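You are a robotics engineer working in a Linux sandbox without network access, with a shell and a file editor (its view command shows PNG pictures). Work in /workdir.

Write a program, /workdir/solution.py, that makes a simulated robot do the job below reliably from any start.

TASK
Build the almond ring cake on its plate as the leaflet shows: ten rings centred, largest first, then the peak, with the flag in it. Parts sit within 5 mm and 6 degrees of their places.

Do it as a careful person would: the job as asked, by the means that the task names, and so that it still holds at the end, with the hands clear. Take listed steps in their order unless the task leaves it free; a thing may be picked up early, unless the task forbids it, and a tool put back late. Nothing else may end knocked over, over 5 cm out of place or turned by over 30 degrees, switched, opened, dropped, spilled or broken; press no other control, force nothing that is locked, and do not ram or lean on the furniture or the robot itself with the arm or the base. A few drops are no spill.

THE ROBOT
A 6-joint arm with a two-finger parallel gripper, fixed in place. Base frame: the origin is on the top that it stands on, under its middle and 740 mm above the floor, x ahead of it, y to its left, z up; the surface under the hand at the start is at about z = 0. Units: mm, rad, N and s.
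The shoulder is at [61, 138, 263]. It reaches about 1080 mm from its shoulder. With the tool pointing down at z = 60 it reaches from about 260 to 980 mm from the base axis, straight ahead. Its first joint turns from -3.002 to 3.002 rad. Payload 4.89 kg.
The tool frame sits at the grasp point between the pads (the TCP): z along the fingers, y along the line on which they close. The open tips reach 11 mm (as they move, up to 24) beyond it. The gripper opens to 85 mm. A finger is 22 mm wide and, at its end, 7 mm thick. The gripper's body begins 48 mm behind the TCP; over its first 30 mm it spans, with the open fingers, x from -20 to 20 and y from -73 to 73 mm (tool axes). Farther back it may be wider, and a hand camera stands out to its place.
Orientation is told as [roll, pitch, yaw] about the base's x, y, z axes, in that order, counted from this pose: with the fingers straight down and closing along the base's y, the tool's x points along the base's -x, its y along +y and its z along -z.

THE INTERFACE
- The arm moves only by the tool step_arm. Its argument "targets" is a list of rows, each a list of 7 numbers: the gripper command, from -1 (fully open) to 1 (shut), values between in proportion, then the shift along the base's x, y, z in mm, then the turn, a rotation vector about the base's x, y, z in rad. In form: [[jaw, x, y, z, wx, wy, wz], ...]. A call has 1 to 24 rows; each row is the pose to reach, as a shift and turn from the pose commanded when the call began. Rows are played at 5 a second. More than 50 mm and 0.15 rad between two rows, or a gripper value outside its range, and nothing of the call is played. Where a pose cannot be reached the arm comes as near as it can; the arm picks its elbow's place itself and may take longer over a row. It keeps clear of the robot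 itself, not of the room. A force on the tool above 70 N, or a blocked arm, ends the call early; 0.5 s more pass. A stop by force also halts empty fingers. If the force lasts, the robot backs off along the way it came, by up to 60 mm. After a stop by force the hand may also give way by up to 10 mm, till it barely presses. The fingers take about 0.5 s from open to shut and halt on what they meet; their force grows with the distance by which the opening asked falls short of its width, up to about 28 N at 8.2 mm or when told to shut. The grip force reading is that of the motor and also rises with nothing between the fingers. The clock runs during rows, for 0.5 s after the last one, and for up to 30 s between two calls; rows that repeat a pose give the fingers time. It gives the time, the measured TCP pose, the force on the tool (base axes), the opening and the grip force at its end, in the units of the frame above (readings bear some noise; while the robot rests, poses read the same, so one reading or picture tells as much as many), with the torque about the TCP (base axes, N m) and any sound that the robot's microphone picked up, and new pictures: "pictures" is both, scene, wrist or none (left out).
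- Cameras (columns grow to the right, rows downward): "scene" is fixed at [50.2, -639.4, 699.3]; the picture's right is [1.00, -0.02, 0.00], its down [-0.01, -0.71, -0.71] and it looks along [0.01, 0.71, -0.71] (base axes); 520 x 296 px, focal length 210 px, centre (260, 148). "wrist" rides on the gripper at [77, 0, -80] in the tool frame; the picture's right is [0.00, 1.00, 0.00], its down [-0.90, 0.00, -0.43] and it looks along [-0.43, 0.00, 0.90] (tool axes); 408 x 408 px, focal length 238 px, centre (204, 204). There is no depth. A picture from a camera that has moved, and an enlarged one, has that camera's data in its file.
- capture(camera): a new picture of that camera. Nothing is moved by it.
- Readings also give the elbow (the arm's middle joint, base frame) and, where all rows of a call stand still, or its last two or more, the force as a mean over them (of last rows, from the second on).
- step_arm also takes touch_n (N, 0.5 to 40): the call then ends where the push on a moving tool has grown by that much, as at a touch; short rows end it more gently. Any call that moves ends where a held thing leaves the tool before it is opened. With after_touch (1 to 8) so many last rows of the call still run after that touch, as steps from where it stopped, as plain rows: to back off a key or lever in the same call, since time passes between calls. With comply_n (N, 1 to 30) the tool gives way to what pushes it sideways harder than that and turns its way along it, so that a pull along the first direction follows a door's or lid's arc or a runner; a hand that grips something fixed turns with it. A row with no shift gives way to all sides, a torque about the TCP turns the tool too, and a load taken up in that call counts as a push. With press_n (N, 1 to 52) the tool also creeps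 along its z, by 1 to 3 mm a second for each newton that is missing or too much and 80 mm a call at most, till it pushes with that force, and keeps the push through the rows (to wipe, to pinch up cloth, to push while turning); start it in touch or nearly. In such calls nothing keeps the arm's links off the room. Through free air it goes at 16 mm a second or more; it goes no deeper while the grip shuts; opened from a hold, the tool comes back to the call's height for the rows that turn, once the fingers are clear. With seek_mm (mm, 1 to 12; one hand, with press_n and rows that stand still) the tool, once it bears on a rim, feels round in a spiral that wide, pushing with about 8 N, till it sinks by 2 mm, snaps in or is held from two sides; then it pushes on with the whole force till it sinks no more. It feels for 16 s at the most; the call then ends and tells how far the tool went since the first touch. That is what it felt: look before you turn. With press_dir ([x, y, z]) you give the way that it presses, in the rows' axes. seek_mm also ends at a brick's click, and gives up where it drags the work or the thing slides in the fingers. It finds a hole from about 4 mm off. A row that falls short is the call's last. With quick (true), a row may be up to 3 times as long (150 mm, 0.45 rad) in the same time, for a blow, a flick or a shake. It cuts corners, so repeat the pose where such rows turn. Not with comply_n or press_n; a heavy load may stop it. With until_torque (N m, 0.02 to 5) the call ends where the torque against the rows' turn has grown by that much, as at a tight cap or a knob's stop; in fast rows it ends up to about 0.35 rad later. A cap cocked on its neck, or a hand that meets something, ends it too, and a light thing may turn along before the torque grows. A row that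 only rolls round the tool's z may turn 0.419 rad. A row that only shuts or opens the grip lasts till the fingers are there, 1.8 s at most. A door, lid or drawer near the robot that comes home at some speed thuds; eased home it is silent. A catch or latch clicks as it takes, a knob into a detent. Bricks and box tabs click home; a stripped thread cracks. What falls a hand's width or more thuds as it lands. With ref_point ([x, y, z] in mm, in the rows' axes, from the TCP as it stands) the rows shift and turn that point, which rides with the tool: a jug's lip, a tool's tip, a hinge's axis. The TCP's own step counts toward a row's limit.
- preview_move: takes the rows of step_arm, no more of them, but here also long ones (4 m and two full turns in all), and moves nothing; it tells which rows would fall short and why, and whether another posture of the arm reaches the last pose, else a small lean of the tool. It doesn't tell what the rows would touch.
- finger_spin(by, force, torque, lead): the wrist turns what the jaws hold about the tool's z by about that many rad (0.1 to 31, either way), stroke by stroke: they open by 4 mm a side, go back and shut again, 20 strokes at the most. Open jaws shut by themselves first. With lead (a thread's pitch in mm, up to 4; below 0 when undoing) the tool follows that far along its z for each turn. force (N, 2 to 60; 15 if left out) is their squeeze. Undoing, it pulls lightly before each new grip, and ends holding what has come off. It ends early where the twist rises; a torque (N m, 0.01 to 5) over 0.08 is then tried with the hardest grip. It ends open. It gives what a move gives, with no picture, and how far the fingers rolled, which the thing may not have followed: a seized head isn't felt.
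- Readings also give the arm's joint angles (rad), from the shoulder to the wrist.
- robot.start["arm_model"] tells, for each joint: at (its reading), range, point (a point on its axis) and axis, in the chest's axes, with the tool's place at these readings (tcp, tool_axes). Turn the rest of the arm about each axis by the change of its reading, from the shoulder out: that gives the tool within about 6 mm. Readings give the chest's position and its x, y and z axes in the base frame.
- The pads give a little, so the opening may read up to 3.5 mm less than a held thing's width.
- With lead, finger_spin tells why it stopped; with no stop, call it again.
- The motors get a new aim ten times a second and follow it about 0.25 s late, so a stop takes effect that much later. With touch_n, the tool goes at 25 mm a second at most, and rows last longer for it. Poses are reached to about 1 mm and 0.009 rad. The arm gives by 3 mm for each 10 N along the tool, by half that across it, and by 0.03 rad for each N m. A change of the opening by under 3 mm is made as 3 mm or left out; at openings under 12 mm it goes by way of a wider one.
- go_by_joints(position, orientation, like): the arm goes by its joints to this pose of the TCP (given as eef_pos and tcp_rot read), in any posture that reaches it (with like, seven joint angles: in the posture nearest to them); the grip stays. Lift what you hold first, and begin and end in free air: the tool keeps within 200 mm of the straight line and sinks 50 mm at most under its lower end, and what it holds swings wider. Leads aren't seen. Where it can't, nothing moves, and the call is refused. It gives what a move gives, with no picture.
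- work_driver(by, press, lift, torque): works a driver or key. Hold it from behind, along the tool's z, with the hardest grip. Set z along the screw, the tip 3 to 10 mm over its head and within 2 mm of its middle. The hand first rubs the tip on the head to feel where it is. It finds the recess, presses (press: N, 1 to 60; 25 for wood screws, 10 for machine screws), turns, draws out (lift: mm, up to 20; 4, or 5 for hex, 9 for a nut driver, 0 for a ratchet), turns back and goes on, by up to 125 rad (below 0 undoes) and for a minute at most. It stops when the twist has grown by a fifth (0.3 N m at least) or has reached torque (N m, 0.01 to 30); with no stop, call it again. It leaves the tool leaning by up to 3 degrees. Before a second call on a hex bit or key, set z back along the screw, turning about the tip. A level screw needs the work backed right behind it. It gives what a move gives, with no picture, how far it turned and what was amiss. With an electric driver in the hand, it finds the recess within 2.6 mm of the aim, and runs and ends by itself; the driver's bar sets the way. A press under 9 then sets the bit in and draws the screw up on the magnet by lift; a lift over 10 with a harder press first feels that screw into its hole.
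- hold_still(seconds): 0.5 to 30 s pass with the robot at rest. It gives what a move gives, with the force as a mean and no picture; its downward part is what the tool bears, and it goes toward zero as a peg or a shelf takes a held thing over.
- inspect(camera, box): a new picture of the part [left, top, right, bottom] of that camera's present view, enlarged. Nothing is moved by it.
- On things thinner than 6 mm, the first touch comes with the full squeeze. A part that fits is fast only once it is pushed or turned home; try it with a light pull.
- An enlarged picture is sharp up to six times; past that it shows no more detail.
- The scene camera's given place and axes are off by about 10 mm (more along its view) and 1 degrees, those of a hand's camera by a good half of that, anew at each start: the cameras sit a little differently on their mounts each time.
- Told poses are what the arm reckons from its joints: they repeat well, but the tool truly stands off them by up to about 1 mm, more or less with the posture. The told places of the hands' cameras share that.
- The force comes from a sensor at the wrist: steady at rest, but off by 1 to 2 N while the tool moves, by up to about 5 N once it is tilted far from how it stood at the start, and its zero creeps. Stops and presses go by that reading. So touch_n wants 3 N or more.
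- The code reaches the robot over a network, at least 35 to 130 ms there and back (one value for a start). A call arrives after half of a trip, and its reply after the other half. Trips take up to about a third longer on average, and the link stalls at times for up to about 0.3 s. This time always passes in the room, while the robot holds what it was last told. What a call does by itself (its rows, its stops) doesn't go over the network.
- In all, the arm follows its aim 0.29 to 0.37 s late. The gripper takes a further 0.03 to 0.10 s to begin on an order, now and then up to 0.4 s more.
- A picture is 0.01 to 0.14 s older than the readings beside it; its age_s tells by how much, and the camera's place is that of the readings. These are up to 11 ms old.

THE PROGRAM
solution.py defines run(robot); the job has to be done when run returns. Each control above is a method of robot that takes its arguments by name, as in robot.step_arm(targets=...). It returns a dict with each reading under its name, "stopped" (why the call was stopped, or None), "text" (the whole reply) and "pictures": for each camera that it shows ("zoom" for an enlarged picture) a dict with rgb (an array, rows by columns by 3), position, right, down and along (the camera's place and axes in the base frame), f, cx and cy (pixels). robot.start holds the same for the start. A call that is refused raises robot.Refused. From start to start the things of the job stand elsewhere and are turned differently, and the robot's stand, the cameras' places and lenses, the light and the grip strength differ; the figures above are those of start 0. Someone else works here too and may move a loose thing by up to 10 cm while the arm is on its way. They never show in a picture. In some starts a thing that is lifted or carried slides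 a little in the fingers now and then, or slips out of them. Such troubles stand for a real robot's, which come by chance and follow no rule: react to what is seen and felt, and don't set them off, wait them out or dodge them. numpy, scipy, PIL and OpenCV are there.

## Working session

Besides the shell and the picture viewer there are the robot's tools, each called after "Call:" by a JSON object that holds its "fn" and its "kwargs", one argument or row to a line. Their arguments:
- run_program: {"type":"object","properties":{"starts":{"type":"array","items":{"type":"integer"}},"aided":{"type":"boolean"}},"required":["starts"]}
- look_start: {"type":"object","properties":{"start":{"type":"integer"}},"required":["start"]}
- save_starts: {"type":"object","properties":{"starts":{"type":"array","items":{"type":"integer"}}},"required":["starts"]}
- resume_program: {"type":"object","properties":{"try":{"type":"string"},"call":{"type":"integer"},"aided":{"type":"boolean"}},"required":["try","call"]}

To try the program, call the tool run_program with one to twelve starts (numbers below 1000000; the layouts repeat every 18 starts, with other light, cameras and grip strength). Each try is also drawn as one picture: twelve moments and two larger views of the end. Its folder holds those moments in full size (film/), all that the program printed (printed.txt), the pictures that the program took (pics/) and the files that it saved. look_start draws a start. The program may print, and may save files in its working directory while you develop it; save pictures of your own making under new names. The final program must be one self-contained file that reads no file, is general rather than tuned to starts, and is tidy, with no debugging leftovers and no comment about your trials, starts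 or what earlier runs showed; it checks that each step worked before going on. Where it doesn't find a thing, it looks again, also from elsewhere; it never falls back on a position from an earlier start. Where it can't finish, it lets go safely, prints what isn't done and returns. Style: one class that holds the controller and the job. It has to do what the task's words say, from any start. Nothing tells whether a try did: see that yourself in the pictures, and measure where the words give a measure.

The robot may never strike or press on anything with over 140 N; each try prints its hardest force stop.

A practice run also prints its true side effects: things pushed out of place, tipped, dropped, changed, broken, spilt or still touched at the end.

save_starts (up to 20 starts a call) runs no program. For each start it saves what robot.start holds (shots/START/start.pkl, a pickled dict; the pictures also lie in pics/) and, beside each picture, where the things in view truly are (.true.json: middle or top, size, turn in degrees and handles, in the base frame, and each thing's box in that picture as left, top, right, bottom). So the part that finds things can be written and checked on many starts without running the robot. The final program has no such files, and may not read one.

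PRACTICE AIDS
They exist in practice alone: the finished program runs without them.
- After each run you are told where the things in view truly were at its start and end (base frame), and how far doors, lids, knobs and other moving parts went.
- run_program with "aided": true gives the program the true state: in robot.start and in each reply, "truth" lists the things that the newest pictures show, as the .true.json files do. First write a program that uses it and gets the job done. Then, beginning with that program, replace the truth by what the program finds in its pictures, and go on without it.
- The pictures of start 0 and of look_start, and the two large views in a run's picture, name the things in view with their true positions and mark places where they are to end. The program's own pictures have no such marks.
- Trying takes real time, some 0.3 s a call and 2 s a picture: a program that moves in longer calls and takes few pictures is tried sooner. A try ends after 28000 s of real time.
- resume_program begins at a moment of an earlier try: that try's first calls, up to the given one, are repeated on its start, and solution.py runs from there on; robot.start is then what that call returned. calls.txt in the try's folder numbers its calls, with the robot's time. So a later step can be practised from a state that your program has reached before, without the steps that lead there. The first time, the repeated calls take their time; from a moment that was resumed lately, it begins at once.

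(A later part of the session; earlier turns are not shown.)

```bash
cd /workdir; ls; ls runs | tail -5; wc -l src/*.py; cat src/a_head.py
```

```text
dev
pics
runs
shots
solution.py
src
src_v0
src_v1
src_v2
src_v3
start0
030_start2
031_start21
031_start28
031_start29
031_start32
  332 src/a_head.py
  220 src/b_arm.py
  377 src/c_eye.py
  544 src/d_job.py
 1473 total
"""Builds the almond ring cake: ten rings on the plate, largest first, then the peak and the flag.

All parts are found with the hand camera by fitting their outlines to the pictures. The camera's
mount is calibrated on the plate's blue line. Poses are 4 x 4 matrices; units are mm, rad and N.
"""
import itertools
from types import SimpleNamespace as Record

import cv2
import numpy as np
from scipy import ndimage
from scipy.spatial.transform import Rotation

UP = np.array([0.0, 0.0, 1.0])
TOOL_DOWN = np.diag([-1.0, 1.0, -1.0, 1.0])
FULLY_OPEN, FINGER_WIDTH = 85.0, 22.0
CAMERA_AT = np.array([77.0, 0.0, -80.0])
CLEAR_SIGHT = np.array([-0.18, 0.0, 0.984])     # middle of the view that the fingers leave free
SIGHT_UPRIGHT = 0.18                            # the pitch at which that view goes straight down
SHOULDER_OUT, SHOULDER_RADIUS = 158.0, 60.0     # the ball that swings round with the first joint
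BAKED, RED, BLUE = range(3)                     # colour channels

# Round parts have their origin in the middle of their underside; profiles are (radius, height).
BOARD_TOP = 8.0
PLATE_RADIUS, PLATE_TOP, PLATE_LINE = 95.0, 30.0, 87.4
RING_RADII = range(70, 20, -5)
RING_WALL, RING_HEIGHT = 17.0, 16.0
RING_PROFILE = np.array([(-17, 0), (-17.2, 8.5), (-15.2, 13.4), (-11, 16), (-6, 16), (-2.2, 13.5),
                         (0, 9), (-0.2, 0)])
PEAK_PROFILE = np.array([(18.9, 0), (19, 10), (17.4, 15.3), (14.8, 19.8), (9.2, 23.8), (4, 25)])
PEAK_RADIUS, PEAK_HEIGHT, PEAK_BORE, PEAK_DOME = 19, 25.0, 2.6, 23.3

# The flag has its origin in its bead, z up the pole and x along the cloth.
BEAD_RADIUS, BEAD_HALF, POLE_RADIUS, PIN_END, POLE_END = 6.5, 7.0, 2.0, -26.5, 40.0
CLOTH_X, CLOTH_Z = (2.0, 12.0, 16.3, 35.2), (14.5, 24.3, 28.6, 38.5)
CLOTH_MIDDLE = np.array([19.0, 0.0, 26.5])
HOLDER_RADIUS, HOLDER_TOP = 10.0, 28.0

# The leaflet has its origin in the middle of its foot edge, x to the reader's right, y behind it.
LEAFLET_HALF, LEAFLET_LENGTH, LEAFLET_DEPTH = 210.0, 307.0, 197.0
LEAFLET_SLOPE = np.array([0.0, np.sin(np.pi / 6), np.cos(np.pi / 6)])
LEAFLET_DRAWINGS = {25: (-160, -80), 45: (0, 80, 160), 58: (-160, -80), 115: range(-160, 161, 80),
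                    145: range(-160, 161, 80), 232: (-80, 0, 80, 160)}   # way up the sheet: xs
LEAFLET_GUTTER = 40.0                           # from a drawing's middle to blank paper

# Viewpoints: (heading, distance from the arm, yaw) over the work top; (distance, yaw, lean, side).
AHEAD = ((0.5, 480, 1.4), (0.45, 800, 0.0), (0.0, 800, 0.0), (0.15, 480, 2.5))
TO_THE_RIGHT = ((-0.4, 450, 1.4), (-0.55, 620, 0.0), (-1.1, 430, 0.0))
CALIBRATION = ((0, 230, 2.2, 0, 0), (0, 200, 1.1, -0.45, 0), (0, 380, 0.3, 0, 0), (0, 200, 0, 0.3, 0.45),
               (120, 280, 0, 0, 0), (-120, 280, 0, 0, 0), (0, 200, -0.8, -0.3, -0.3), (0, 230, -1.9, 0, 0))
ALL_SIDES = ((0, 0.8), (0.6, 0), (0, -0.8), (-0.7, 0))

# How far a fit may go from its start: shifts, turns, and the squash between the pads.
ANYHOW = (30, 30, 10, 0.3, 0.3, 0.5, 0)
FLAT = (30, 30, 20, 0.02, 0.02, 0.5, 0)
LEVEL = (30, 30, 2, 0.02, 0.02, 0.5, 0)
PINCHED_CAKE = (4, 0.6, 4, 0.02, 0.2, 0.03, 0.015)
PINCHED_FLAG = (4, 0.6, 4, 0.1, 0.2, 0.1, 0)
LIKELY, SURE, CERTAIN = 0.4, 0.6, 0.8           # shares of an outline that the pictures bear out
HOLE = 0.33                                     # so much darker than its rim is a hole at least
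SAFE_HEIGHT, HOVER, LIFT = 460.0, 40.0, 32.0
APPROACH, LET_GO = 22.0, 3.0                    # heights over its seat: a part is checked, then let go
UPRIGHT, LYING = 0.075, 0.7                     # tilts
TOUCH, SETTLING_ROWS = 4.0, 2
GENTLE = (4.2, 6.8)                             # a grip that holds a baked part and leaves no dent
TILTS = (0.0, 0.2, -0.2, 0.4, -0.4, 0.55, -0.55, 0.7, -0.7)


def unit(v):
    return v / (np.linalg.norm(v, axis=-1, keepdims=True) + 1e-12)


def wrap(angle):
    return (angle + np.pi) % (2 * np.pi) - np.pi


def pose(position=(0, 0, 0), turn=(0, 0, 0)):
    """The pose at a position, turned by a rotation vector."""
    result = np.eye(4)
    result[:3, :3] = cv2.Rodrigues(np.array(turn, float))[0]
    result[:3, 3] = position
    return result


def spin(yaw=0.0, pitch=0.0, roll=0.0):
    return pose(turn=(0, 0, yaw)) @ pose(turn=(0, pitch, 0)) @ pose(turn=(roll, 0, 0))


def carry_over(frame, points):
    """Points of a frame, told in the frame's parent."""
    return np.asarray(points, float) @ frame[:3, :3].T + frame[:3, 3]


def local(frame, points):
    return (np.asarray(points, float) - frame[:3, 3]) @ frame[:3, :3]


def tilt_of(frame):
    return np.arccos(np.clip(frame[2, 2], -1, 1))


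def righted(frame):
    """The frame after the least turn about its origin that sets its z upright."""
    result = pose(turn=unit(np.cross(frame[:3, 2], UP)) * tilt_of(frame)) @ frame
    result[:3, 3] = frame[:3, 3]
    return result


def spokes(count):
    angles = np.linspace(0, 2 * np.pi, count, endpoint=False)
    return np.stack([np.cos(angles), np.sin(angles), np.zeros(count)], 1)


def grid(xs, ys, zs):
    return np.array(list(itertools.product(xs, ys, zs)), float)


def balls(centres, radius):
    return np.column_stack([centres, np.full(len(centres), radius)])


def tip_reach(opening):
    """How far the finger tips reach beyond the TCP; they swing forward as they close."""
    return np.sqrt(57.0 ** 2 - (opening / 2 - 6) ** 2) - 32.8


def make_part(kind, radius, seat=0.0):
    """A part with its height over the plate, its profile and the balls (x, y, z, radius) in it."""
    profile = None
    if kind == "ring":
        profile = RING_PROFILE + (radius, 0)
        body = balls(spokes(int(radius * 0.7)) * (radius - 8.5) + 8 * UP, 8.5)
    elif kind == "peak":
        profile = PEAK_PROFILE
        body = np.vstack([balls(spokes(10) * 11 + 8 * UP, 8), balls([15 * UP], 10)])
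    elif kind == "flag":
        body = np.vstack([balls(grid([0], [0], np.linspace(-24, 38, 16)), 2), balls([0 * UP], 6.5),
                          balls(grid(np.linspace(4, 33, 8), [0], np.linspace(15.5, 37.5, 6)), 1)])
    else:
        profile, body = np.array([(radius, -PLATE_TOP), (radius, 0)]), None
    name = f"{2 * radius} mm ring" if kind == "ring" else kind
    return Record(kind=kind, name=name, radius=radius, seat=seat, profile=profile, body=body,
                  pose=None)


def round_outline(part, eye):
    """The silhouette of a ring or the peak: points and outward normals, in the part's frame."""
    radial = spokes(96 if part.radius > 40 else 72)
    slope = np.arctan2(part.profile[:, 0] - (radial @ eye)[:, None], eye[2] - part.profile[:, 1])
    sides = [(slope.argmax(1), 1)] + [(slope.argmin(1), -1)] * (part.kind == "ring")
    points, normals = [], []
    for corner, sign in sides:
        angle = slope[np.arange(len(radial)), corner][:, None]
        points.append(radial * part.profile[corner, :1] + UP * part.profile[corner, 1:])
        normals.append(sign * (radial * np.cos(angle) + UP * np.sin(angle)))
    points, normals = np.vstack(points), np.vstack(normals)
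    sight = unit(points - eye)
    depths = np.linspace(-45, 45, 46)[:, None]
    probes = (points + 0.7 * normals)[:, None] + sight[:, None] * depths
    hidden = (round_distance(part, probes, exact=True) < 0).any(1)
    points, normals = points[~hidden], normals[~hidden]
    if part.kind == "peak" and unit(eye)[2] > 0.96:
        points = np.vstack([points, spokes(32) * PEAK_BORE + 23.5 * UP])
        normals = np.vstack([normals, -spokes(32)])
    return points, normals, np.full(len(points), BAKED)


def round_distance(part, points, exact=False):
    """Distance of points from a round part, below zero inside; without exact, corners are square."""
    radius, height = np.hypot(points[..., 0], points[..., 1]), points[..., 2]
    outer, inner = part.radius, part.radius - RING_WALL if part.kind == "ring" else -part.radius
    if exact and part.kind == "ring":
        outer = np.interp(height, part.profile[:3:-1, 1], part.profile[:3:-1, 0])
        inner = np.interp(height, part.profile[:4, 1], part.profile[:4, 0])
    elif exact:
        outer = np.interp(height, part.profile[:, 1], part.profile[:, 0])
    across = np.maximum(radius - outer, inner - radius)
    along = np.maximum(height - part.profile[:, 1].max(), part.profile[:, 1].min() - height)
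    outside = np.hypot(np.maximum(across, 0), np.maximum(along, 0))
    return outside + np.minimum(np.maximum(across, along), 0)


def edge_normals(points, tangents, outward, eye):
    normals = unit(np.cross(tangents, points - eye))
    return normals * np.sign((normals * outward).sum(-1, keepdims=True))


def plate_outline(eye):
    """The middle of the plate's broad blue line."""
    radial = spokes(180)
    points = radial * PLATE_LINE
    return points, edge_normals(points, np.cross(UP, radial), radial, eye), np.full(180, BLUE)


def edge_on(eye, angle):
    """Whether an eye, told in the flag's frame, is within an angle of the cloth's plane."""
    return abs(unit(eye - CLOTH_MIDDLE)[1]) < angle


def flag_outline(eye):
    """The sides and ends of pin, bead and pole, and the borders of the cloth's red fields."""
    side = unit(np.cross(UP, eye))
    pieces = []
    for radius, low, high in ((POLE_RADIUS, PIN_END + 4, -BEAD_HALF - 2),
                              (BEAD_RADIUS, 1 - BEAD_HALF, BEAD_HALF - 1),
                              (POLE_RADIUS, BEAD_HALF + 2, POLE_END - 1)):
        for sign in (-1, 1):
            points = np.outer(np.linspace(low, high, 10), UP) + sign * radius * side
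            pieces.append((points, UP, sign * side, BAKED))
    pieces.append((PIN_END * UP + np.outer([-0.4, 0, 0.4], side), side, -UP, BAKED))
    across = np.array([1.0, 0.0, 0.0])
    for (x0, x1), (z0, z1) in itertools.product(np.reshape(CLOTH_X, (2, 2)), np.reshape(CLOTH_Z, (2, 2))):
        xs, zs = np.arange(x0 + 2, x1 - 1, 2.5), np.linspace(z0 + 1.5, z1 - 1.5, 4)
        pieces += [(grid(xs, [0], [z0]), across, -UP, RED), (grid(xs, [0], [z1]), across, UP, RED),
                   (grid([x1], [0], zs), UP, across, RED)]
        if x0 > POLE_RADIUS:
            pieces.append((grid([x0], [0], zs), UP, -across, RED))
    points = np.vstack([piece[0] for piece in pieces])
    normals = np.vstack([edge_normals(*piece[:3], eye) for piece in pieces])
    channels = np.concatenate([np.full(len(piece[0]), piece[3]) for piece in pieces])
    probes = points[:, None] + unit(points - eye)[:, None] * np.linspace(-30, 30, 41)[:, None]
    hidden = ((np.hypot(probes[..., 0], probes[..., 1]) < BEAD_RADIUS - 0.5)
              & (abs(probes[..., 2]) < BEAD_HALF + 0.5)).any(1)
    if edge_on(eye, 0.2):
        hidden |= channels == RED
    return points[~hidden], normals[~hidden], channels[~hidden]


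def outline(part, eye):
    if part.kind == "plate":
        return plate_outline(eye)
    return flag_outline(eye) if part.kind == "flag" else round_outline(part, eye)


def camera_pose(picture):
    axes = np.stack([picture["right"], picture["down"], picture["along"]], 1)
    return pose(picture["position"], Rotation.from_matrix(axes).as_rotvec())


def white_balance(picture):
    """Gains that bring the brightest things in a picture to the same light grey at every start."""
    colours = picture["rgb"].reshape(-1, 3).astype(np.float32)
    colours = colours[colours.max(1) < 250]
    return 225 / colours[colours.min(1) >= np.percentile(colours.min(1), 97)].mean(0)


def sample(image, pixels):
    """An image's values at pixel places of any shape; zero outside it."""
    if not pixels.size:
        return np.zeros(pixels.shape[:-1] + image.shape[2:], np.float32)
    flat = np.clip(pixels.reshape(-1, pixels.shape[-2], 2), -9, 9999).astype(np.float32)
    values = cv2.remap(image, flat, None, cv2.INTER_LINEAR)
    return values.reshape(pixels.shape[:-1] + image.shape[2:])


def pinch(frame, tilt, width, depth):
    """The tool pose that closes along the frame's y on its origin, the tips depth below that.

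    The tool leans by tilt about the closing line; the origin stays well within the pads.
    """
    side, slope = (1 if tilt >= 0 else -1), np.tan(abs(tilt)) + 1e-9
    down, inward = np.array([-np.sin(tilt), 0, np.cos(tilt)]), side * np.array([np.cos(tilt), 0, np.sin(tilt)])
    corner = np.array([-side * FINGER_WIDTH / 2, 0, tip_reach(width)])
    span = (-depth * slope, min(depth / slope, FINGER_WIDTH / np.cos(tilt) - depth * slope))
    return frame @ spin(0, tilt) @ TOOL_DOWN @ pose(depth * down - corner - np.mean(span) * inward)


def hand_boxes(opening):
    """Point sets in the tool frame whose hulls cover the fingers and their links."""
    gap, tip = opening / 2, tip_reach(opening)
    finger = [grid((-12, 12), (gap - 0.8, gap + 8), (tip + 0.5, tip - 40)),
              np.vstack([grid((-10, 10), (gap, gap + 13), [tip - 8]),
                         grid((-15, 15), (gap - 2, gap + 18), (tip - 36, tip - 60))]),
              np.vstack([grid((-19, 19), (gap - 2, gap + 34), [tip - 45]),
                         grid((-19, 19), (min(gap - 2, 22), 73), [-60])])]
    return finger + [box * (1, -1, 1) for box in finger] + [grid((-23, 23), (-35, 35), (-48, -62))]


def finger_balls(opening):
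    gap, tip = opening / 2, tip_reach(opening)
    finger = np.vstack([balls(grid((-8, 0, 8), [gap + 3.5], tip - np.array([3.5, 10, 17])), 3.5),
                        balls(grid((-5, 5), [gap + 6], (tip - 25, tip - 35)), 6),
                        balls(grid([0], [gap + 13], [tip - 50]), 15)])
    return np.vstack([finger, finger * (1, -1, 1, 1)])


def hand_balls(opening):
    """Balls in the tool frame that cover fingers, gripper and camera."""
    return np.vstack([finger_balls(opening), balls(grid([0], (-50, -17, 17, 50), [-62]), 25),
                      balls(grid([0], [0], (-100, -130, -160, -195)), 43),
                      balls([CAMERA_AT + (4, 0, -9)], 27), balls([(50, 0, -105)], 18)])


def part_distance(part, points, exact=False):
    """Distance of points (base frame) from a part."""
    points = local(part.pose, points)
    if part.kind != "flag":
        return round_distance(part, points, exact)
    x, y, z = np.moveaxis(points, -1, 0)

    def beyond(value, low, high):
        return np.maximum(np.maximum(low - value, value - high), 0)

    radius = np.hypot(x, y)
    pole = np.hypot(radius, beyond(z, PIN_END + 2, POLE_END - 2)) - POLE_RADIUS
    bead = np.hypot(np.maximum(radius - 4, 0), beyond(z, 2.5 - BEAD_HALF, BEAD_HALF - 2.5)) - 2.5
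    cloth = np.sqrt(beyond(x, 0, CLOTH_X[-1]) ** 2 + y ** 2 + beyond(z, CLOTH_Z[0], CLOTH_Z[-1]) ** 2)
    return np.minimum(np.minimum(pole, bead), cloth - 0.5)


def headroom(hold):
    """How far above its seat the flag, held so, has to be let go, for the fingers to clear the peak."""
    fingers = finger_balls(2 * BEAD_RADIUS)
    centres = local(hold, fingers[:, :3]) + (BEAD_HALF + PEAK_DOME) * UP
    squares = (PEAK_DOME + fingers[:, 3] + 3) ** 2 - (centres[:, :2] ** 2).sum(1)
    return (np.sqrt(squares[squares > 0]) - centres[squares > 0, 2]).max(initial=1.5)


def leaflet_distance(leaflet, points):
    """Distance of points from the wedge that the leaflet and its stand fill."""
    points = local(leaflet, points)
    section = points[..., 1:]
    corners = np.array([(0, 0), LEAFLET_LENGTH * LEAFLET_SLOPE[1:], (LEAFLET_DEPTH, 0)])
    nearest, inside = np.inf, True
    for first, second in zip(corners[:-1], corners[1:]):
        side, offset = second - first, section - first
        share = np.clip(offset @ side / (side @ side), 0, 1)
        nearest = np.minimum(nearest, np.linalg.norm(offset - share[..., None] * side, axis=-1))
        inside = inside & (side[0] * offset[..., 1] < side[1] * offset[..., 0])
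    return np.hypot(np.where(inside, 0, nearest), np.maximum(abs(points[..., 0]) - LEAFLET_HALF, 0))
```

```bash
cd /workdir; cat src/b_arm.py; cat dev/log.py; cat dev/mk.sh; cat dev/ed.py; cat dev/p.sh dev/q.sh dev/off.py
```

```text
class CakeBuilder:
    """Drives the arm and the hand camera through the job. A step that fails raises RuntimeError."""

    def __init__(self, robot):
        self.robot = robot
        self.reading = robot.start
        self.arm = self.measure_arm(robot.start)
        self.opening = FULLY_OPEN               # as asked
        self.mount = np.eye(4)                  # the camera's true pose in its told one
        self.hand_in_camera = np.linalg.inv(camera_pose(robot.start["pictures"]["wrist"])) @ self.hand
        self.gains = white_balance(robot.start["pictures"]["wrist"])
        self.leaflet = self.leaflet_home = None
        self.least_swing = min(robot.start["joint angles"][0] - 0.05, -0.35)    # till the leaflet is found
        self.plate = make_part("plate", PLATE_RADIUS)
        rings = [make_part("ring", radius, level * RING_HEIGHT) for level, radius in enumerate(RING_RADII)]
        self.peak = make_part("peak", PEAK_RADIUS, len(rings) * RING_HEIGHT)
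        self.flag = make_part("flag", 45, self.peak.seat + PEAK_HEIGHT + BEAD_HALF)
        self.parts = rings + [self.peak, self.flag]
        self.level = 0                          # so many parts are in their places
        self.tries = 0                          # at the next part
        self.misses_with_hold = 0
        self.cake_in_doubt = False
        self.held = None
        self.hold = None                        # the held part's pose in the tool frame
        self.holder = np.zeros((0, 4))          # balls that fill the flag's holder
        self.snags = np.zeros((0, 4))           # balls where the fingers have met something
        self.first_places = []

    # ------------------------------------------------------------------ the arm and the room

    @staticmethod
    def measure_arm(start):
        model = start["arm_model"]
        point, axis = np.array(model["point"], float), np.array(model["axis"], float)

        def link(first, second):
            return np.linalg.norm(np.cross(point[second] - point[first], axis[1]))

        return Record(base=point[0] + start["chest position"], upper=link(1, 3), fore=link(3, 4),
                      upper_offset=(point[1] - point[0]) @ axis[1],
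                      fore_offset=(point[3] - point[0]) @ axis[1],
                      offset=(point[5] - point[0]) @ axis[1],
                      wrist=abs((point[6] - point[5]) @ axis[5]),
                      hand=(np.array(model["tcp"]) - point[5]) @ axis[6],
                      limits=np.delete(np.array(model["range"], float), 2, axis=0))

    @property
    def hand(self):
        return pose(self.reading["eef_pos"]) @ spin(*self.reading["tcp_rot"][::-1]) @ TOOL_DOWN

    def posture(self, hands):
        """For an array of tool poses: wrist angles, whether the arm gets there, balls on its links."""
        arm = self.arm
        centre = hands[:, :3, 3] - arm.hand * hands[:, :3, 2] - arm.base
        spread = np.maximum(np.hypot(centre[:, 0], centre[:, 1]), arm.offset + 1)
        swing = np.arctan2(centre[:, 1], centre[:, 0]) - np.arcsin(arm.offset / spread)
        ahead = np.stack([np.cos(swing), np.sin(swing), 0 * swing], 1)
        left = np.cross(UP, ahead)
        turn = np.stack([ahead, left, 0 * ahead + UP], 1) @ hands[:, :3, :3] @ TOOL_DOWN[:3, :3]
        pitch = np.arctan2(turn[:, 0, 2], turn[:, 2, 2])
        roll = np.arcsin(np.clip(-turn[:, 1, 2], -1, 1))
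        twist = np.arctan2(turn[:, 1, 0], turn[:, 1, 1])
        out = np.sqrt(spread ** 2 - arm.offset ** 2) - arm.wrist * np.cos(pitch)
        high = centre[:, 2] + arm.wrist * np.sin(pitch)
        stretch = (out ** 2 + high ** 2 - arm.upper ** 2 - arm.fore ** 2) / (2 * arm.upper * arm.fore)
        bend = np.arccos(np.clip(stretch, -1, 1))
        lean = np.arctan2(out, high) - np.arctan2(arm.fore * np.sin(bend), arm.upper + arm.fore * np.cos(bend))
        joints = np.stack([swing, lean, bend, lean + bend - pitch, np.pi / 2 - roll, -twist], 1)
        able = ((joints > arm.limits[:, 0] + 0.12) & (joints < arm.limits[:, 1] - 0.12)).all(1)
        able &= (bend > 0.25) & (abs(roll) < 1.15) & (swing > self.least_swing)
        able &= (out > 90) & (np.hypot(out, high) > 180) & ((lean > -0.25) | (swing < 0.3))   # its own body
        elbow = arm.upper * (ahead * np.sin(lean)[:, None] + UP * np.cos(lean)[:, None])
        wrist = ahead * out[:, None] + UP * high[:, None]
        links = [(left * arm.upper_offset, elbow + left * arm.upper_offset, 52, 16),
                 (elbow + left * 25, elbow + left * (arm.upper_offset + 10), 58, 5),
                 (elbow + left * arm.fore_offset, wrist + left * arm.fore_offset, 42, 16),
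                 (wrist - left * 15, wrist + left * arm.offset, 43, 7),
                 (wrist + left * arm.offset + 0.1 * (wrist + left * arm.offset - centre), centre, 43, 5)]
        centres = np.concatenate([np.linspace(a, b, count, axis=1) for a, b, _, count in links], 1)
        radii = np.concatenate([np.full(count, radius) for _, _, radius, count in links])
        return Record(angles=np.stack([swing, pitch, roll, twist], 1), able=able,
                      centres=centres + arm.base, radii=radii)

    def swing_limit(self, leaflet, margin):
        """How far the first joint may turn to the right before the shoulder nears a leaflet."""
        swings = np.linspace(0, -np.pi, 180)
        shoulders = self.arm.base + SHOULDER_OUT * np.stack([-np.sin(swings), np.cos(swings), 0 * swings], 1)
        return swings[leaflet_distance(leaflet, shoulders) < SHOULDER_RADIUS + margin].max(initial=-np.pi)

    def note_leaflet(self, leaflet):
        self.leaflet, self.least_swing = leaflet, self.swing_limit(leaflet, 3.0)

    def things(self, but=None):
        return [part for part in [self.plate] + self.parts
                if part.pose is not None and part is not self.held and part is not but]

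    def distance_from_things(self, points, but=None):
        nearest = np.full(points.shape[:-1], np.inf)
        for part in self.things(but):
            nearest = np.minimum(nearest, part_distance(part, points))
        return nearest

    def clearance(self, hands, opening=None, at_work=False):
        """For tool poses: the room round arm, hand and load; minus infinity if out of reach.

        At work the fingers and the load are meant to be near things and count for the leaflet only.
        """
        hands = np.asarray(hands)
        opening = self.opening if opening is None else opening
        shape, close = hand_balls(opening), len(finger_balls(opening))
        if self.held is not None:
            load = np.column_stack([carry_over(self.hold, self.held.body[:, :3]), self.held.body[:, 3]])
            shape, close = np.vstack([load, shape]), close + len(load)
        arm = self.posture(hands)
        centres = shape[:, :3] @ hands[:, :3, :3].transpose(0, 2, 1) + hands[:, None, :3, 3]
        centres, radii = np.concatenate([centres, arm.centres], 1), np.append(shape[:, 3], arm.radii)
        first = close if at_work else 0
        room = np.minimum(self.distance_from_things(centres[:, first:]), centres[:, first:, 2] - BOARD_TOP)
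        room = (room - radii[first:]).min(1)
        if self.leaflet is not None:
            room = np.minimum(room, (leaflet_distance(self.leaflet, centres) - radii).min(1))
        return np.where(arm.able, room, -np.inf)

    # ------------------------------------------------------------------ moving

    def play(self, hands, touch=None, let_go=False):
        """Moves through tool poses, and opens at the last if asked; tells whether a touch ended it."""
        steps = [(self.opening, hand) for hand in hands + hands[-1:] * SETTLING_ROWS]
        steps += [(min(self.reading["opening"] + 12, FULLY_OPEN), hands[-1])] * 2 * let_go
        extra = {} if touch is None else {"touch_n": touch}
        for first in range(0, len(steps), 24):
            now, rows = self.hand, []
            for opening, hand in steps[first:first + 24]:
                turn = Rotation.from_matrix(hand[:3, :3] @ now[:3, :3].T).as_rotvec()
                rows.append([1 - 2 * opening / FULLY_OPEN, *(hand - now)[:3, 3], *turn])
            self.reading = self.robot.step_arm(targets=np.array(rows).tolist(), **extra)
            if opening != self.opening and not self.reading["stopped"]:
                self.held.pose, self.held, self.opening = hand @ self.hold, None, opening
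            if self.held is not None and not self.holding():
                self.lose()
            if self.reading["stopped"] and touch is None:
                raise RuntimeError(f"a move ended early ({self.reading['stopped']})")
            if self.reading["stopped"]:
                return True
            if np.linalg.norm((self.hand - hand)[:3, 3]) > 8:
                raise RuntimeError("the arm fell short of its goal")
        return False

    def line(self, start, goal, step):
        """Tool poses along a straight line, with the wrist's joints turning evenly."""
        first, last = self.posture(np.array([start, goal])).angles
        shift = goal[:3, 3] - start[:3, 3]
        count = int(np.ceil(max(np.linalg.norm(shift) / step, abs(last - first).sum() / 0.125, 1)))
        shares = np.arange(1, count + 1) / count
        hands = []
        for share in shares:
            swing, pitch, roll, twist = first + share * (last - first)
            hands.append(pose(start[:3, 3] + share * shift) @ spin(swing, pitch, roll) @ spin(twist) @ TOOL_DOWN)
        return hands

    def move(self, goal, step=20.0, touch=None):
        return self.play(self.line(self.hand, goal, step), touch)

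    def rise(self, by, step=10.0):
        """Goes straight up, by as much of the way as the arm's reach allows."""
        heights = np.linspace(0, by, int(np.ceil(by / step)) + 1)[1:]
        hands = np.array([pose(height * UP) @ self.hand for height in heights])
        self.play(list(hands[np.logical_and.accumulate(self.posture(hands).able | (heights <= 30))]))

    def route(self, start, goal):
        """A clear way: up, across and down. A load is carried low, a free hand goes the short way."""
        ends = self.clearance([start, goal])
        low, end = start[2, 3], goal[2, 3]
        lifts = np.array([0, 20, 45, 80, 125, 180, 250, 330])
        loaded = self.held is not None
        step, margin = (28, 10) if loaded else (42, 20)

        def cost(heights):
            first, second = heights
            if loaded:
                return first + second + 2 * abs(first - second)
            across = np.linalg.norm(goal[:2, 3] - start[:2, 3])
            return first - low + abs(second - end) + np.hypot(across, first - second)

        seconds = np.unique(np.append(low + lifts, end + lifts))
        for first, second in sorted(itertools.product(low + lifts, seconds), key=cost):
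            corners = [start, pose((first - low) * UP) @ start, pose((second - end) * UP) @ goal, goal]
            way = []
            for a, b in zip(corners[:-1], corners[1:]):
                if not np.allclose(a, b):
                    way += self.line(a, b, 12)
            room = self.clearance(way + [goal])
            if room[np.isfinite(room).argmax():].min() > min(margin, ends[np.isfinite(ends)].min(initial=99) - 2):
                return [hand for a, b in zip(corners[:-1], corners[1:]) if not np.allclose(a, b)
                        for hand in self.line(a, b, step) + [b]] or [goal]
        return None

    def travel(self, goal):
        way = self.route(self.hand, goal)
        if way is None:
            raise RuntimeError("there is no clear way for the arm")
        self.play(way)

    def set_opening(self, opening, rows=2):
        self.opening = float(np.clip(opening, 0, FULLY_OPEN))
        row = [1 - 2 * self.opening / FULLY_OPEN] + [0.0] * 6
        self.reading = self.robot.step_arm(targets=[row] * rows)

    def holding(self):
        return self.reading["gripper_force"] > 1.0 and self.reading["opening"] > self.opening + 0.3

    def lose(self):
        """Notes that the held part is gone, about under where it was."""
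        part, self.held = self.held, None
        position = (self.hand @ self.hold)[:3, 3]
        over_cake = self.on_plate(pose(position), self.parts[self.level].radius - PLATE_RADIUS)
        part.pose = pose((*position[:2], self.cake_top() if over_cake else BOARD_TOP))
        self.cake_in_doubt |= self.on_plate(part.pose, part.radius + 30)
        raise RuntimeError(f"the {part.name} slipped out of the fingers")



# ---------------------------------------------------------------- development logging
import pickle, signal, time, traceback
np.set_printoptions(precision=1, suppress=True, linewidth=200)


class Logged(CakeBuilder):
    count = 0
    truth = None

    def say(self, *a):
        print(f"[{self.reading['clock']:.0f}s p{self.count} c{self.robot.calls}]", *a)

    def snap(self):
        o = self.robot.capture(camera="wrist")
        self.truth = o.get("truth")
        pic = o["pictures"]["wrist"]
        self.count += 1
        state = dict(pic=pic, reading={k: v for k, v in self.reading.items() if k not in ("pictures",)}, truth=self.truth,
                     gains=self.gains, least=self.least_swing, mount=self.mount, leaflet=self.leaflet, level=self.level, hold=self.hold, opening=self.opening,
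                     held=None if self.held is None else self.held.name, snags=self.snags,
                     poses=[p.pose for p in [self.plate] + self.parts])
        pickle.dump(state, open(f"v{self.count:03d}.pkl", "wb"))
        return self.make_view(pic)

    def true_of(self, part):
        for t in self.truth or []:
            if "size" not in t:
                continue
            if (part.kind == "ring" and t["name"] == "almond ring" and abs(t["size"][0] + 1 - 2 * part.radius) < 3
                    or part.kind != "ring" and t["name"].endswith(part.kind)):
                return t

    def vs(self, part, frame):
        if frame is None:
            return "none"
        mid = {"ring": (0, 0, 8), "peak": (0, 0, 12.5), "flag": (14.35, 0, 6.75), "plate": (0, 0, -15)}[part.kind]
        c = carry_over(frame, mid)
        t = self.true_of(part)
        s = f"{c} t{np.degrees(tilt_of(frame)):.1f}"
        if t:
            s += f" err{c - t['centre']} T{t['tilt']}"
        return s

    def fit(self, part, views, *a):
        self.last_fit = super().fit(part, views, *a)
        self.fits.append(self.last_fit)
        return self.last_fit

    fits = []

    def best(self, part):
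        f = max(self.fits, key=lambda f: f.share)
        return f"n{len(self.fits)} share {f.share:.2f}/{f.seen} {self.vs(part, f.pose)}"

    def survey(self):
        t = time.process_time()
        super().survey()
        self.say("survey", f"{time.process_time() - t:.0f}s", "mount", self.mount[:3, 3], cv2.Rodrigues(self.mount[:3, :3])[0].ravel() * 1000,
                 "plate", self.vs(self.plate, self.plate.pose), "leaflet", None if self.leaflet is None else carry_over(self.leaflet, [0, 100, 0]),
                 "missing", [p.name for p in self.parts if p.pose is None])

    def close_look(self, part, yaw):
        self.fits = []
        self.noted = False
        ok = super().close_look(part, yaw)
        if not self.noted:
            self.note(part)
        if not ok:
            self.say("  close look FAILED", part.name)
        return ok

    def note(self, part):
        self.noted = True
        self.say("look", part.name, self.best(part), "seat-off", part.pose[:3, 3] - self.seat(part) if self.on_plate(part.pose) else "")

    def check_neighbours(self, part, views):
        self.note(part)
        super().check_neighbours(part, views)
        if part is self.flag and self.on_plate(part.pose):
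            self.say("  peak", self.vs(self.peak, self.peak.pose), "off", self.peak.pose[:3, 3] - self.seat(self.peak),
                     "bead", local(righted(part.pose), self.peak.pose[:3, 3]) * -1)

    def choose_grip(self, part):
        g = super().choose_grip(part)
        self.say("  grip", part.name, f"cost {g.cost:.1f}", "angles", self.posture(g.hand[None]).angles[0] * 57.3, f"room {self.clearance([g.hand], g.opening, True)[0]:.0f}")
        return g

    def measure_hold(self):
        self.fits = []
        old = self.hold
        view = super().measure_hold()
        d = np.linalg.inv(old) @ self.hold
        if view is None:
            self.say("  hold edge-on", self.vs(self.held, self.held.pose))
            return view
        self.say("  hold", "same" if old is self.hold else f"SLID {self.hold[:3, 3] - old[:3, 3]} {np.degrees(tilt_of(d)):.0f}deg", self.best(self.held), "| was", self.vs(self.held, self.hand @ old).split(" t")[-1], "F", self.reading["gripper_force"])
        return view

    def has_slid(self, before, after):
        r = super().has_slid(before, after)
        self.say("  hover", "SLID" if r else "same", f"{self.kept[0]:.2f}/{self.kept[1]}", self.vs(self.held, self.hand @ self.hold))
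        return r

    def find_mouth(self, view):
        old = self.peak.pose[:2, 3].copy()
        r = super().find_mouth(view)
        self.say("  mouth", r, self.peak.pose[:2, 3] - old, f"headroom {headroom(self.hold):.1f}")
        return r

    def set_down(self, way, gap):
        c = self.robot.calls
        try:
            super().set_down(way, gap)
        finally:
            if self.robot.calls - c != 1 + (len(way) + 27) // 24:
                self.say("  set_down calls", self.robot.calls - c, self.reading["stopped"])

    def shift_leaflet(self, by):
        self.say("shift leaflet", f"{by:.0f}", self.leaf())
        r = super().shift_leaflet(by)
        self.say("shifted", self.leaf())
        return r

    KEEP = ("opening mount hand_in_camera gains leaflet leaflet_home least_swing level tries cake_in_doubt hold snags holder misses_with_hold first_places count").split()

    def advance(self):
        state = {k: getattr(self, k) for k in self.KEEP}
        state.update(poses=[p.pose for p in [self.plate] + self.parts], held=self.held and self.held.name, calls=self.robot.calls,
                     start={k: self.robot.start[k] for k in ('arm_model', 'chest position')})
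        pickle.dump(state, open(f"s{self.robot.calls:04d}.pkl", "wb"))
        super().advance()

    def restore(self, state):
        for k in self.KEEP:
            if k in state:
                setattr(self, k, state[k])
        for p, frame in zip([self.plate] + self.parts, state["poses"]):
            p.pose = frame
        self.held = next((p for p in self.parts if p.name == state["held"]), None)
        self.robot.calls = state["calls"]
        self.survey = lambda: None

    def attempt(self, step):
        def traced():
            try:
                step()
            except Exception:
                print("".join(traceback.format_exc().splitlines(True)[-9:]))
                raise
        return super().attempt(traced)

    def verdict(self):
        truth = self.robot.capture(camera="scene").get("truth")
        if not truth:
            return
        self.truth = truth
        plate = self.true_of(self.plate)
        out = []
        for p in self.parts:
            t = self.true_of(p)
            if t is None:
                out.append("?")
                continue
            c = np.array(t["centre"]) - np.array(plate["centre"])
            if p.kind == "flag":
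                c[:2] -= 14.35 * np.array([np.cos(np.radians(t["yaw"])), np.sin(np.radians(t["yaw"]))])
            out.append(f"{np.hypot(*c[:2]):.0f}/{c[2] - 15 - p.seat - {'ring': 8, 'peak': 12.5, 'flag': 6.75}[p.kind]:.0f}/{t['tilt']}")
        print("TRUE off/z/tilt", " ".join(out))

    def leaf(self):
        c = carry_over(self.leaflet, [0, 96.5, 133])
        s = f"{c} {np.degrees(np.arctan2(self.leaflet[1, 0], self.leaflet[0, 0])):.1f} limit {self.least_swing:.2f}"
        for t in self.robot.capture(camera="scene").get("truth") or []:
            if "leaflet" in t["name"]:
                s += f" true {t['centre']} {t['yaw']} {t['tilt']}"
        return s

    def inspect_cake(self):
        self.fits = []
        level = self.level
        super().inspect_cake()
        self.say("inspect", level, "->", self.level, " ".join(f"{f.share:.2f}/{f.seen}" for f in self.fits[len(self.fits) - level:]))
        self.say("   offs", " ".join(f"{np.linalg.norm((p.pose[:3, 3] - self.seat(p))[:2]):.1f}" for p in self.parts[:level]))

    def find_holder(self, views):
        super().find_holder(views)
        self.say("  holder", self.holder[:, :2].mean(0) - self.flag.pose[:2, 3] if len(self.holder) else None)

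    def lower(self, goal):
        r = super().lower(goal)
        self.say("  lower", f"left {r:.1f}", (self.hand - goal)[:3, 3], "F", self.reading["contact_force"], (self.reading["stopped"] or "")[:40])
        return r

    def squeeze(self, part, width):
        c = self.robot.calls
        super().squeeze(part, width)
        self.say("  squeeze", f"w{width:.1f} asked {self.opening:.1f}", self.reading["opening"], self.reading["gripper_force"], "calls", self.robot.calls - c)

    def lose(self):
        self.say("  LOST", self.held.name, self.reading["eef_pos"], self.reading["stopped"], self.reading.get("sound"), self.reading["opening"])
        super().lose()


class Counting:
    def __init__(self, robot):
        self._r, self.calls = robot, 0

    def __getattr__(self, name):
        value = getattr(self._r, name)
        if name in ("step_arm", "capture", "inspect", "hold_still", "go_by_joints", "preview_move"):
            def call(**kw):
                self.calls += 1
                signal.setitimer(signal.ITIMER_VIRTUAL, 200)
                if self.calls > 1500:
                    raise SystemError("too many calls")
                return value(**kw)
            return call
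        return value


STATE = None


def run(robot):
    def stuck(*_):
        raise SystemError("stuck")
    try:
        signal.signal(signal.SIGVTALRM, stuck)
    except ValueError:
        print("no watchdog")
        signal.setitimer = lambda *a: None
    counting = Counting(robot)
    if STATE:
        import base64
        state = pickle.loads(base64.b64decode(STATE))
        counting.start = {**state["start"], **robot.start, "pictures": robot.capture(camera="wrist")["pictures"]}
    b = Logged(counting)
    if STATE:
        b.restore(state)
    try:
        b.work()
    except Exception:
        traceback.print_exc(file=__import__("sys").stdout)
    b.say("END level", b.level, f"cpu {time.process_time():.0f}")
    b.verdict()
    signal.setitimer(signal.ITIMER_VIRTUAL, 0)
#!/bin/bash
# mk.sh [final | RUN CALL]
cd /workdir
cat src/a_head.py > solution.py; printf '\n\n' >> solution.py; cat src/b_arm.py >> solution.py; printf '\n' >> solution.py; cat src/c_eye.py src/d_job.py >> solution.py
[ "$1" = final ] || cat dev/log.py >> solution.py
if [ -n "$2" ]; then python dev/state.py $1 $2 >> solution.py; fi
python -c "import ast;ast.parse(open('solution.py').read())"
A,B,C,D,L='/workdir/src/a_head.py','/workdir/src/b_arm.py','/workdir/src/c_eye.py','/workdir/src/d_job.py','/workdir/dev/log.py'
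def sub(path, old, new):
    s=open(path).read()
    assert s.count(old)==1, (path, s.count(old), old)
    open(path,'w').write(s.replace(old,new))
def method(path, name, new):
    """replace a whole method"""
    import re
    s=open(path).read()
    i=s.index(f'    def {name}(')
    m=re.search(r'\n(    def |    @|    # ---|\ndef |\nclass )',s[i+5:])
    j=i+5+m.start()+1 if m else len(s)
    open(path,'w').write(s[:i]+(new.strip('\n')+'\n'+('\n' if m else '') if new else '')+s[j:])
#!/bin/bash
# brief log of a run
cd /workdir; for d in runs/$(printf %03d $((10#$1)))_*; do echo "== $d"; cut -c1-${W:-175} $d/printed.txt | grep -v "${2:-squeeze\|hold same\|  grip \|  lower left [-0-1]\.[0-9] F [^s]*$}"; done
#!/bin/bash
# very brief log: only the unusual lines
cd /workdir; for d in runs/$(printf %03d $((10#$1)))_start${2:-*}; do echo "== $d"; grep "flag\|LOST\|SLID\|Trying\|Stopped\|Not done\|watchdog\|set_down\|FAILED\|inspect\|END\|TRUE\|Error\|survey\|shifted\|holder" $d/printed.txt | grep -v "${3:-squeeze\|  grip }" | cut -c1-${W:-170}; done
import sys,pickle,json,time,numpy as np,cv2,glob,os
exec(open('/workdir/src/a_head.py').read()+open('/workdir/src/b_arm.py').read()+open('/workdir/src/c_eye.py').read()+open('/workdir/src/d_job.py').read())
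np.set_printoptions(precision=1,suppress=True,linewidth=180)
def rundir(r): return glob.glob(f'/workdir/runs/{r}' if isinstance(r,str) and '_' in r else f'/workdir/runs/{int(r):03d}_*')[0]
def builder(s=0):
    return CakeBuilder(Record(start=pickle.load(open(f'/workdir/shots/{s if os.path.exists(f"/workdir/shots/{s}") else s%18}/start.pkl','rb'))))
def load(r,n,b=None):
    """view n of run r; sets b to the state at that picture"""
    st=pickle.load(open(f'{rundir(r)}/v{n:03d}.pkl','rb'))
    b=b or builder(int(rundir(r).split('start')[-1]))
    b.reading=st['reading']; b.gains=st.get('gains',b.gains); b.least_swing=st.get('least',-np.pi); b.mount=st['mount']; b.leaflet=st['leaflet']; b.level=st['level']; b.hold=st['hold']; b.opening=st['opening']; b.snags=st['snags']
    for p,T in zip([b.plate]+b.parts,st['poses']): p.pose=T
    b.held=next((p for p in b.parts if p.name==st['held']),None)
    v=b.make_view(st['pic']); v.rgb=st['pic']['rgb']; v.truth=st['truth']; v.n=n
    return b,v
def true_of(v,part):
    for t in v.truth or []:
        if 'size' in t and (part.kind=='ring' and t['name']=='almond ring' and abs(t['size'][0]+1-2*part.radius)<3 or part.kind!='ring' and t['name'].endswith(part.kind)): return t
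def draw(b,v,items,sc=2):
    im=cv2.resize(v.rgb,None,fx=sc,fy=sc,interpolation=cv2.INTER_CUBIC)
    for part,T in items:
        if T is None: continue
        X,N,ch=outline(part,local(T,b.camera(v)[:3,3]))
        for u in (b.project(v,carry_over(T,X))+.5)*sc:
            if abs(u).max()<5000: cv2.circle(im,(int(u[0]),int(u[1])),1,(0,0,255),-1)
        e=b.edges(v,part,T,2.); ok=abs(b.misses(e,T))<0.45+0.6*e.pixel
        for u,k in zip((b.project(v,e.places)+.5)*sc,ok): cv2.circle(im,(int(u[0]),int(u[1])),1,(0,255,0) if k else (255,0,255),-1)
    cv2.putText(im,str(v.n),(3,14),0,0.5,(255,0,0),2)
    return im
def sheet(ims,cols=3,out='/workdir/dev/m.png'):
    ims=list(ims)
    while len(ims)%cols: ims.append(ims[0]*0)
    cv2.imwrite(out,np.vstack([np.hstack(ims[i:i+cols]) for i in range(0,len(ims),cols)])[...,::-1])
```

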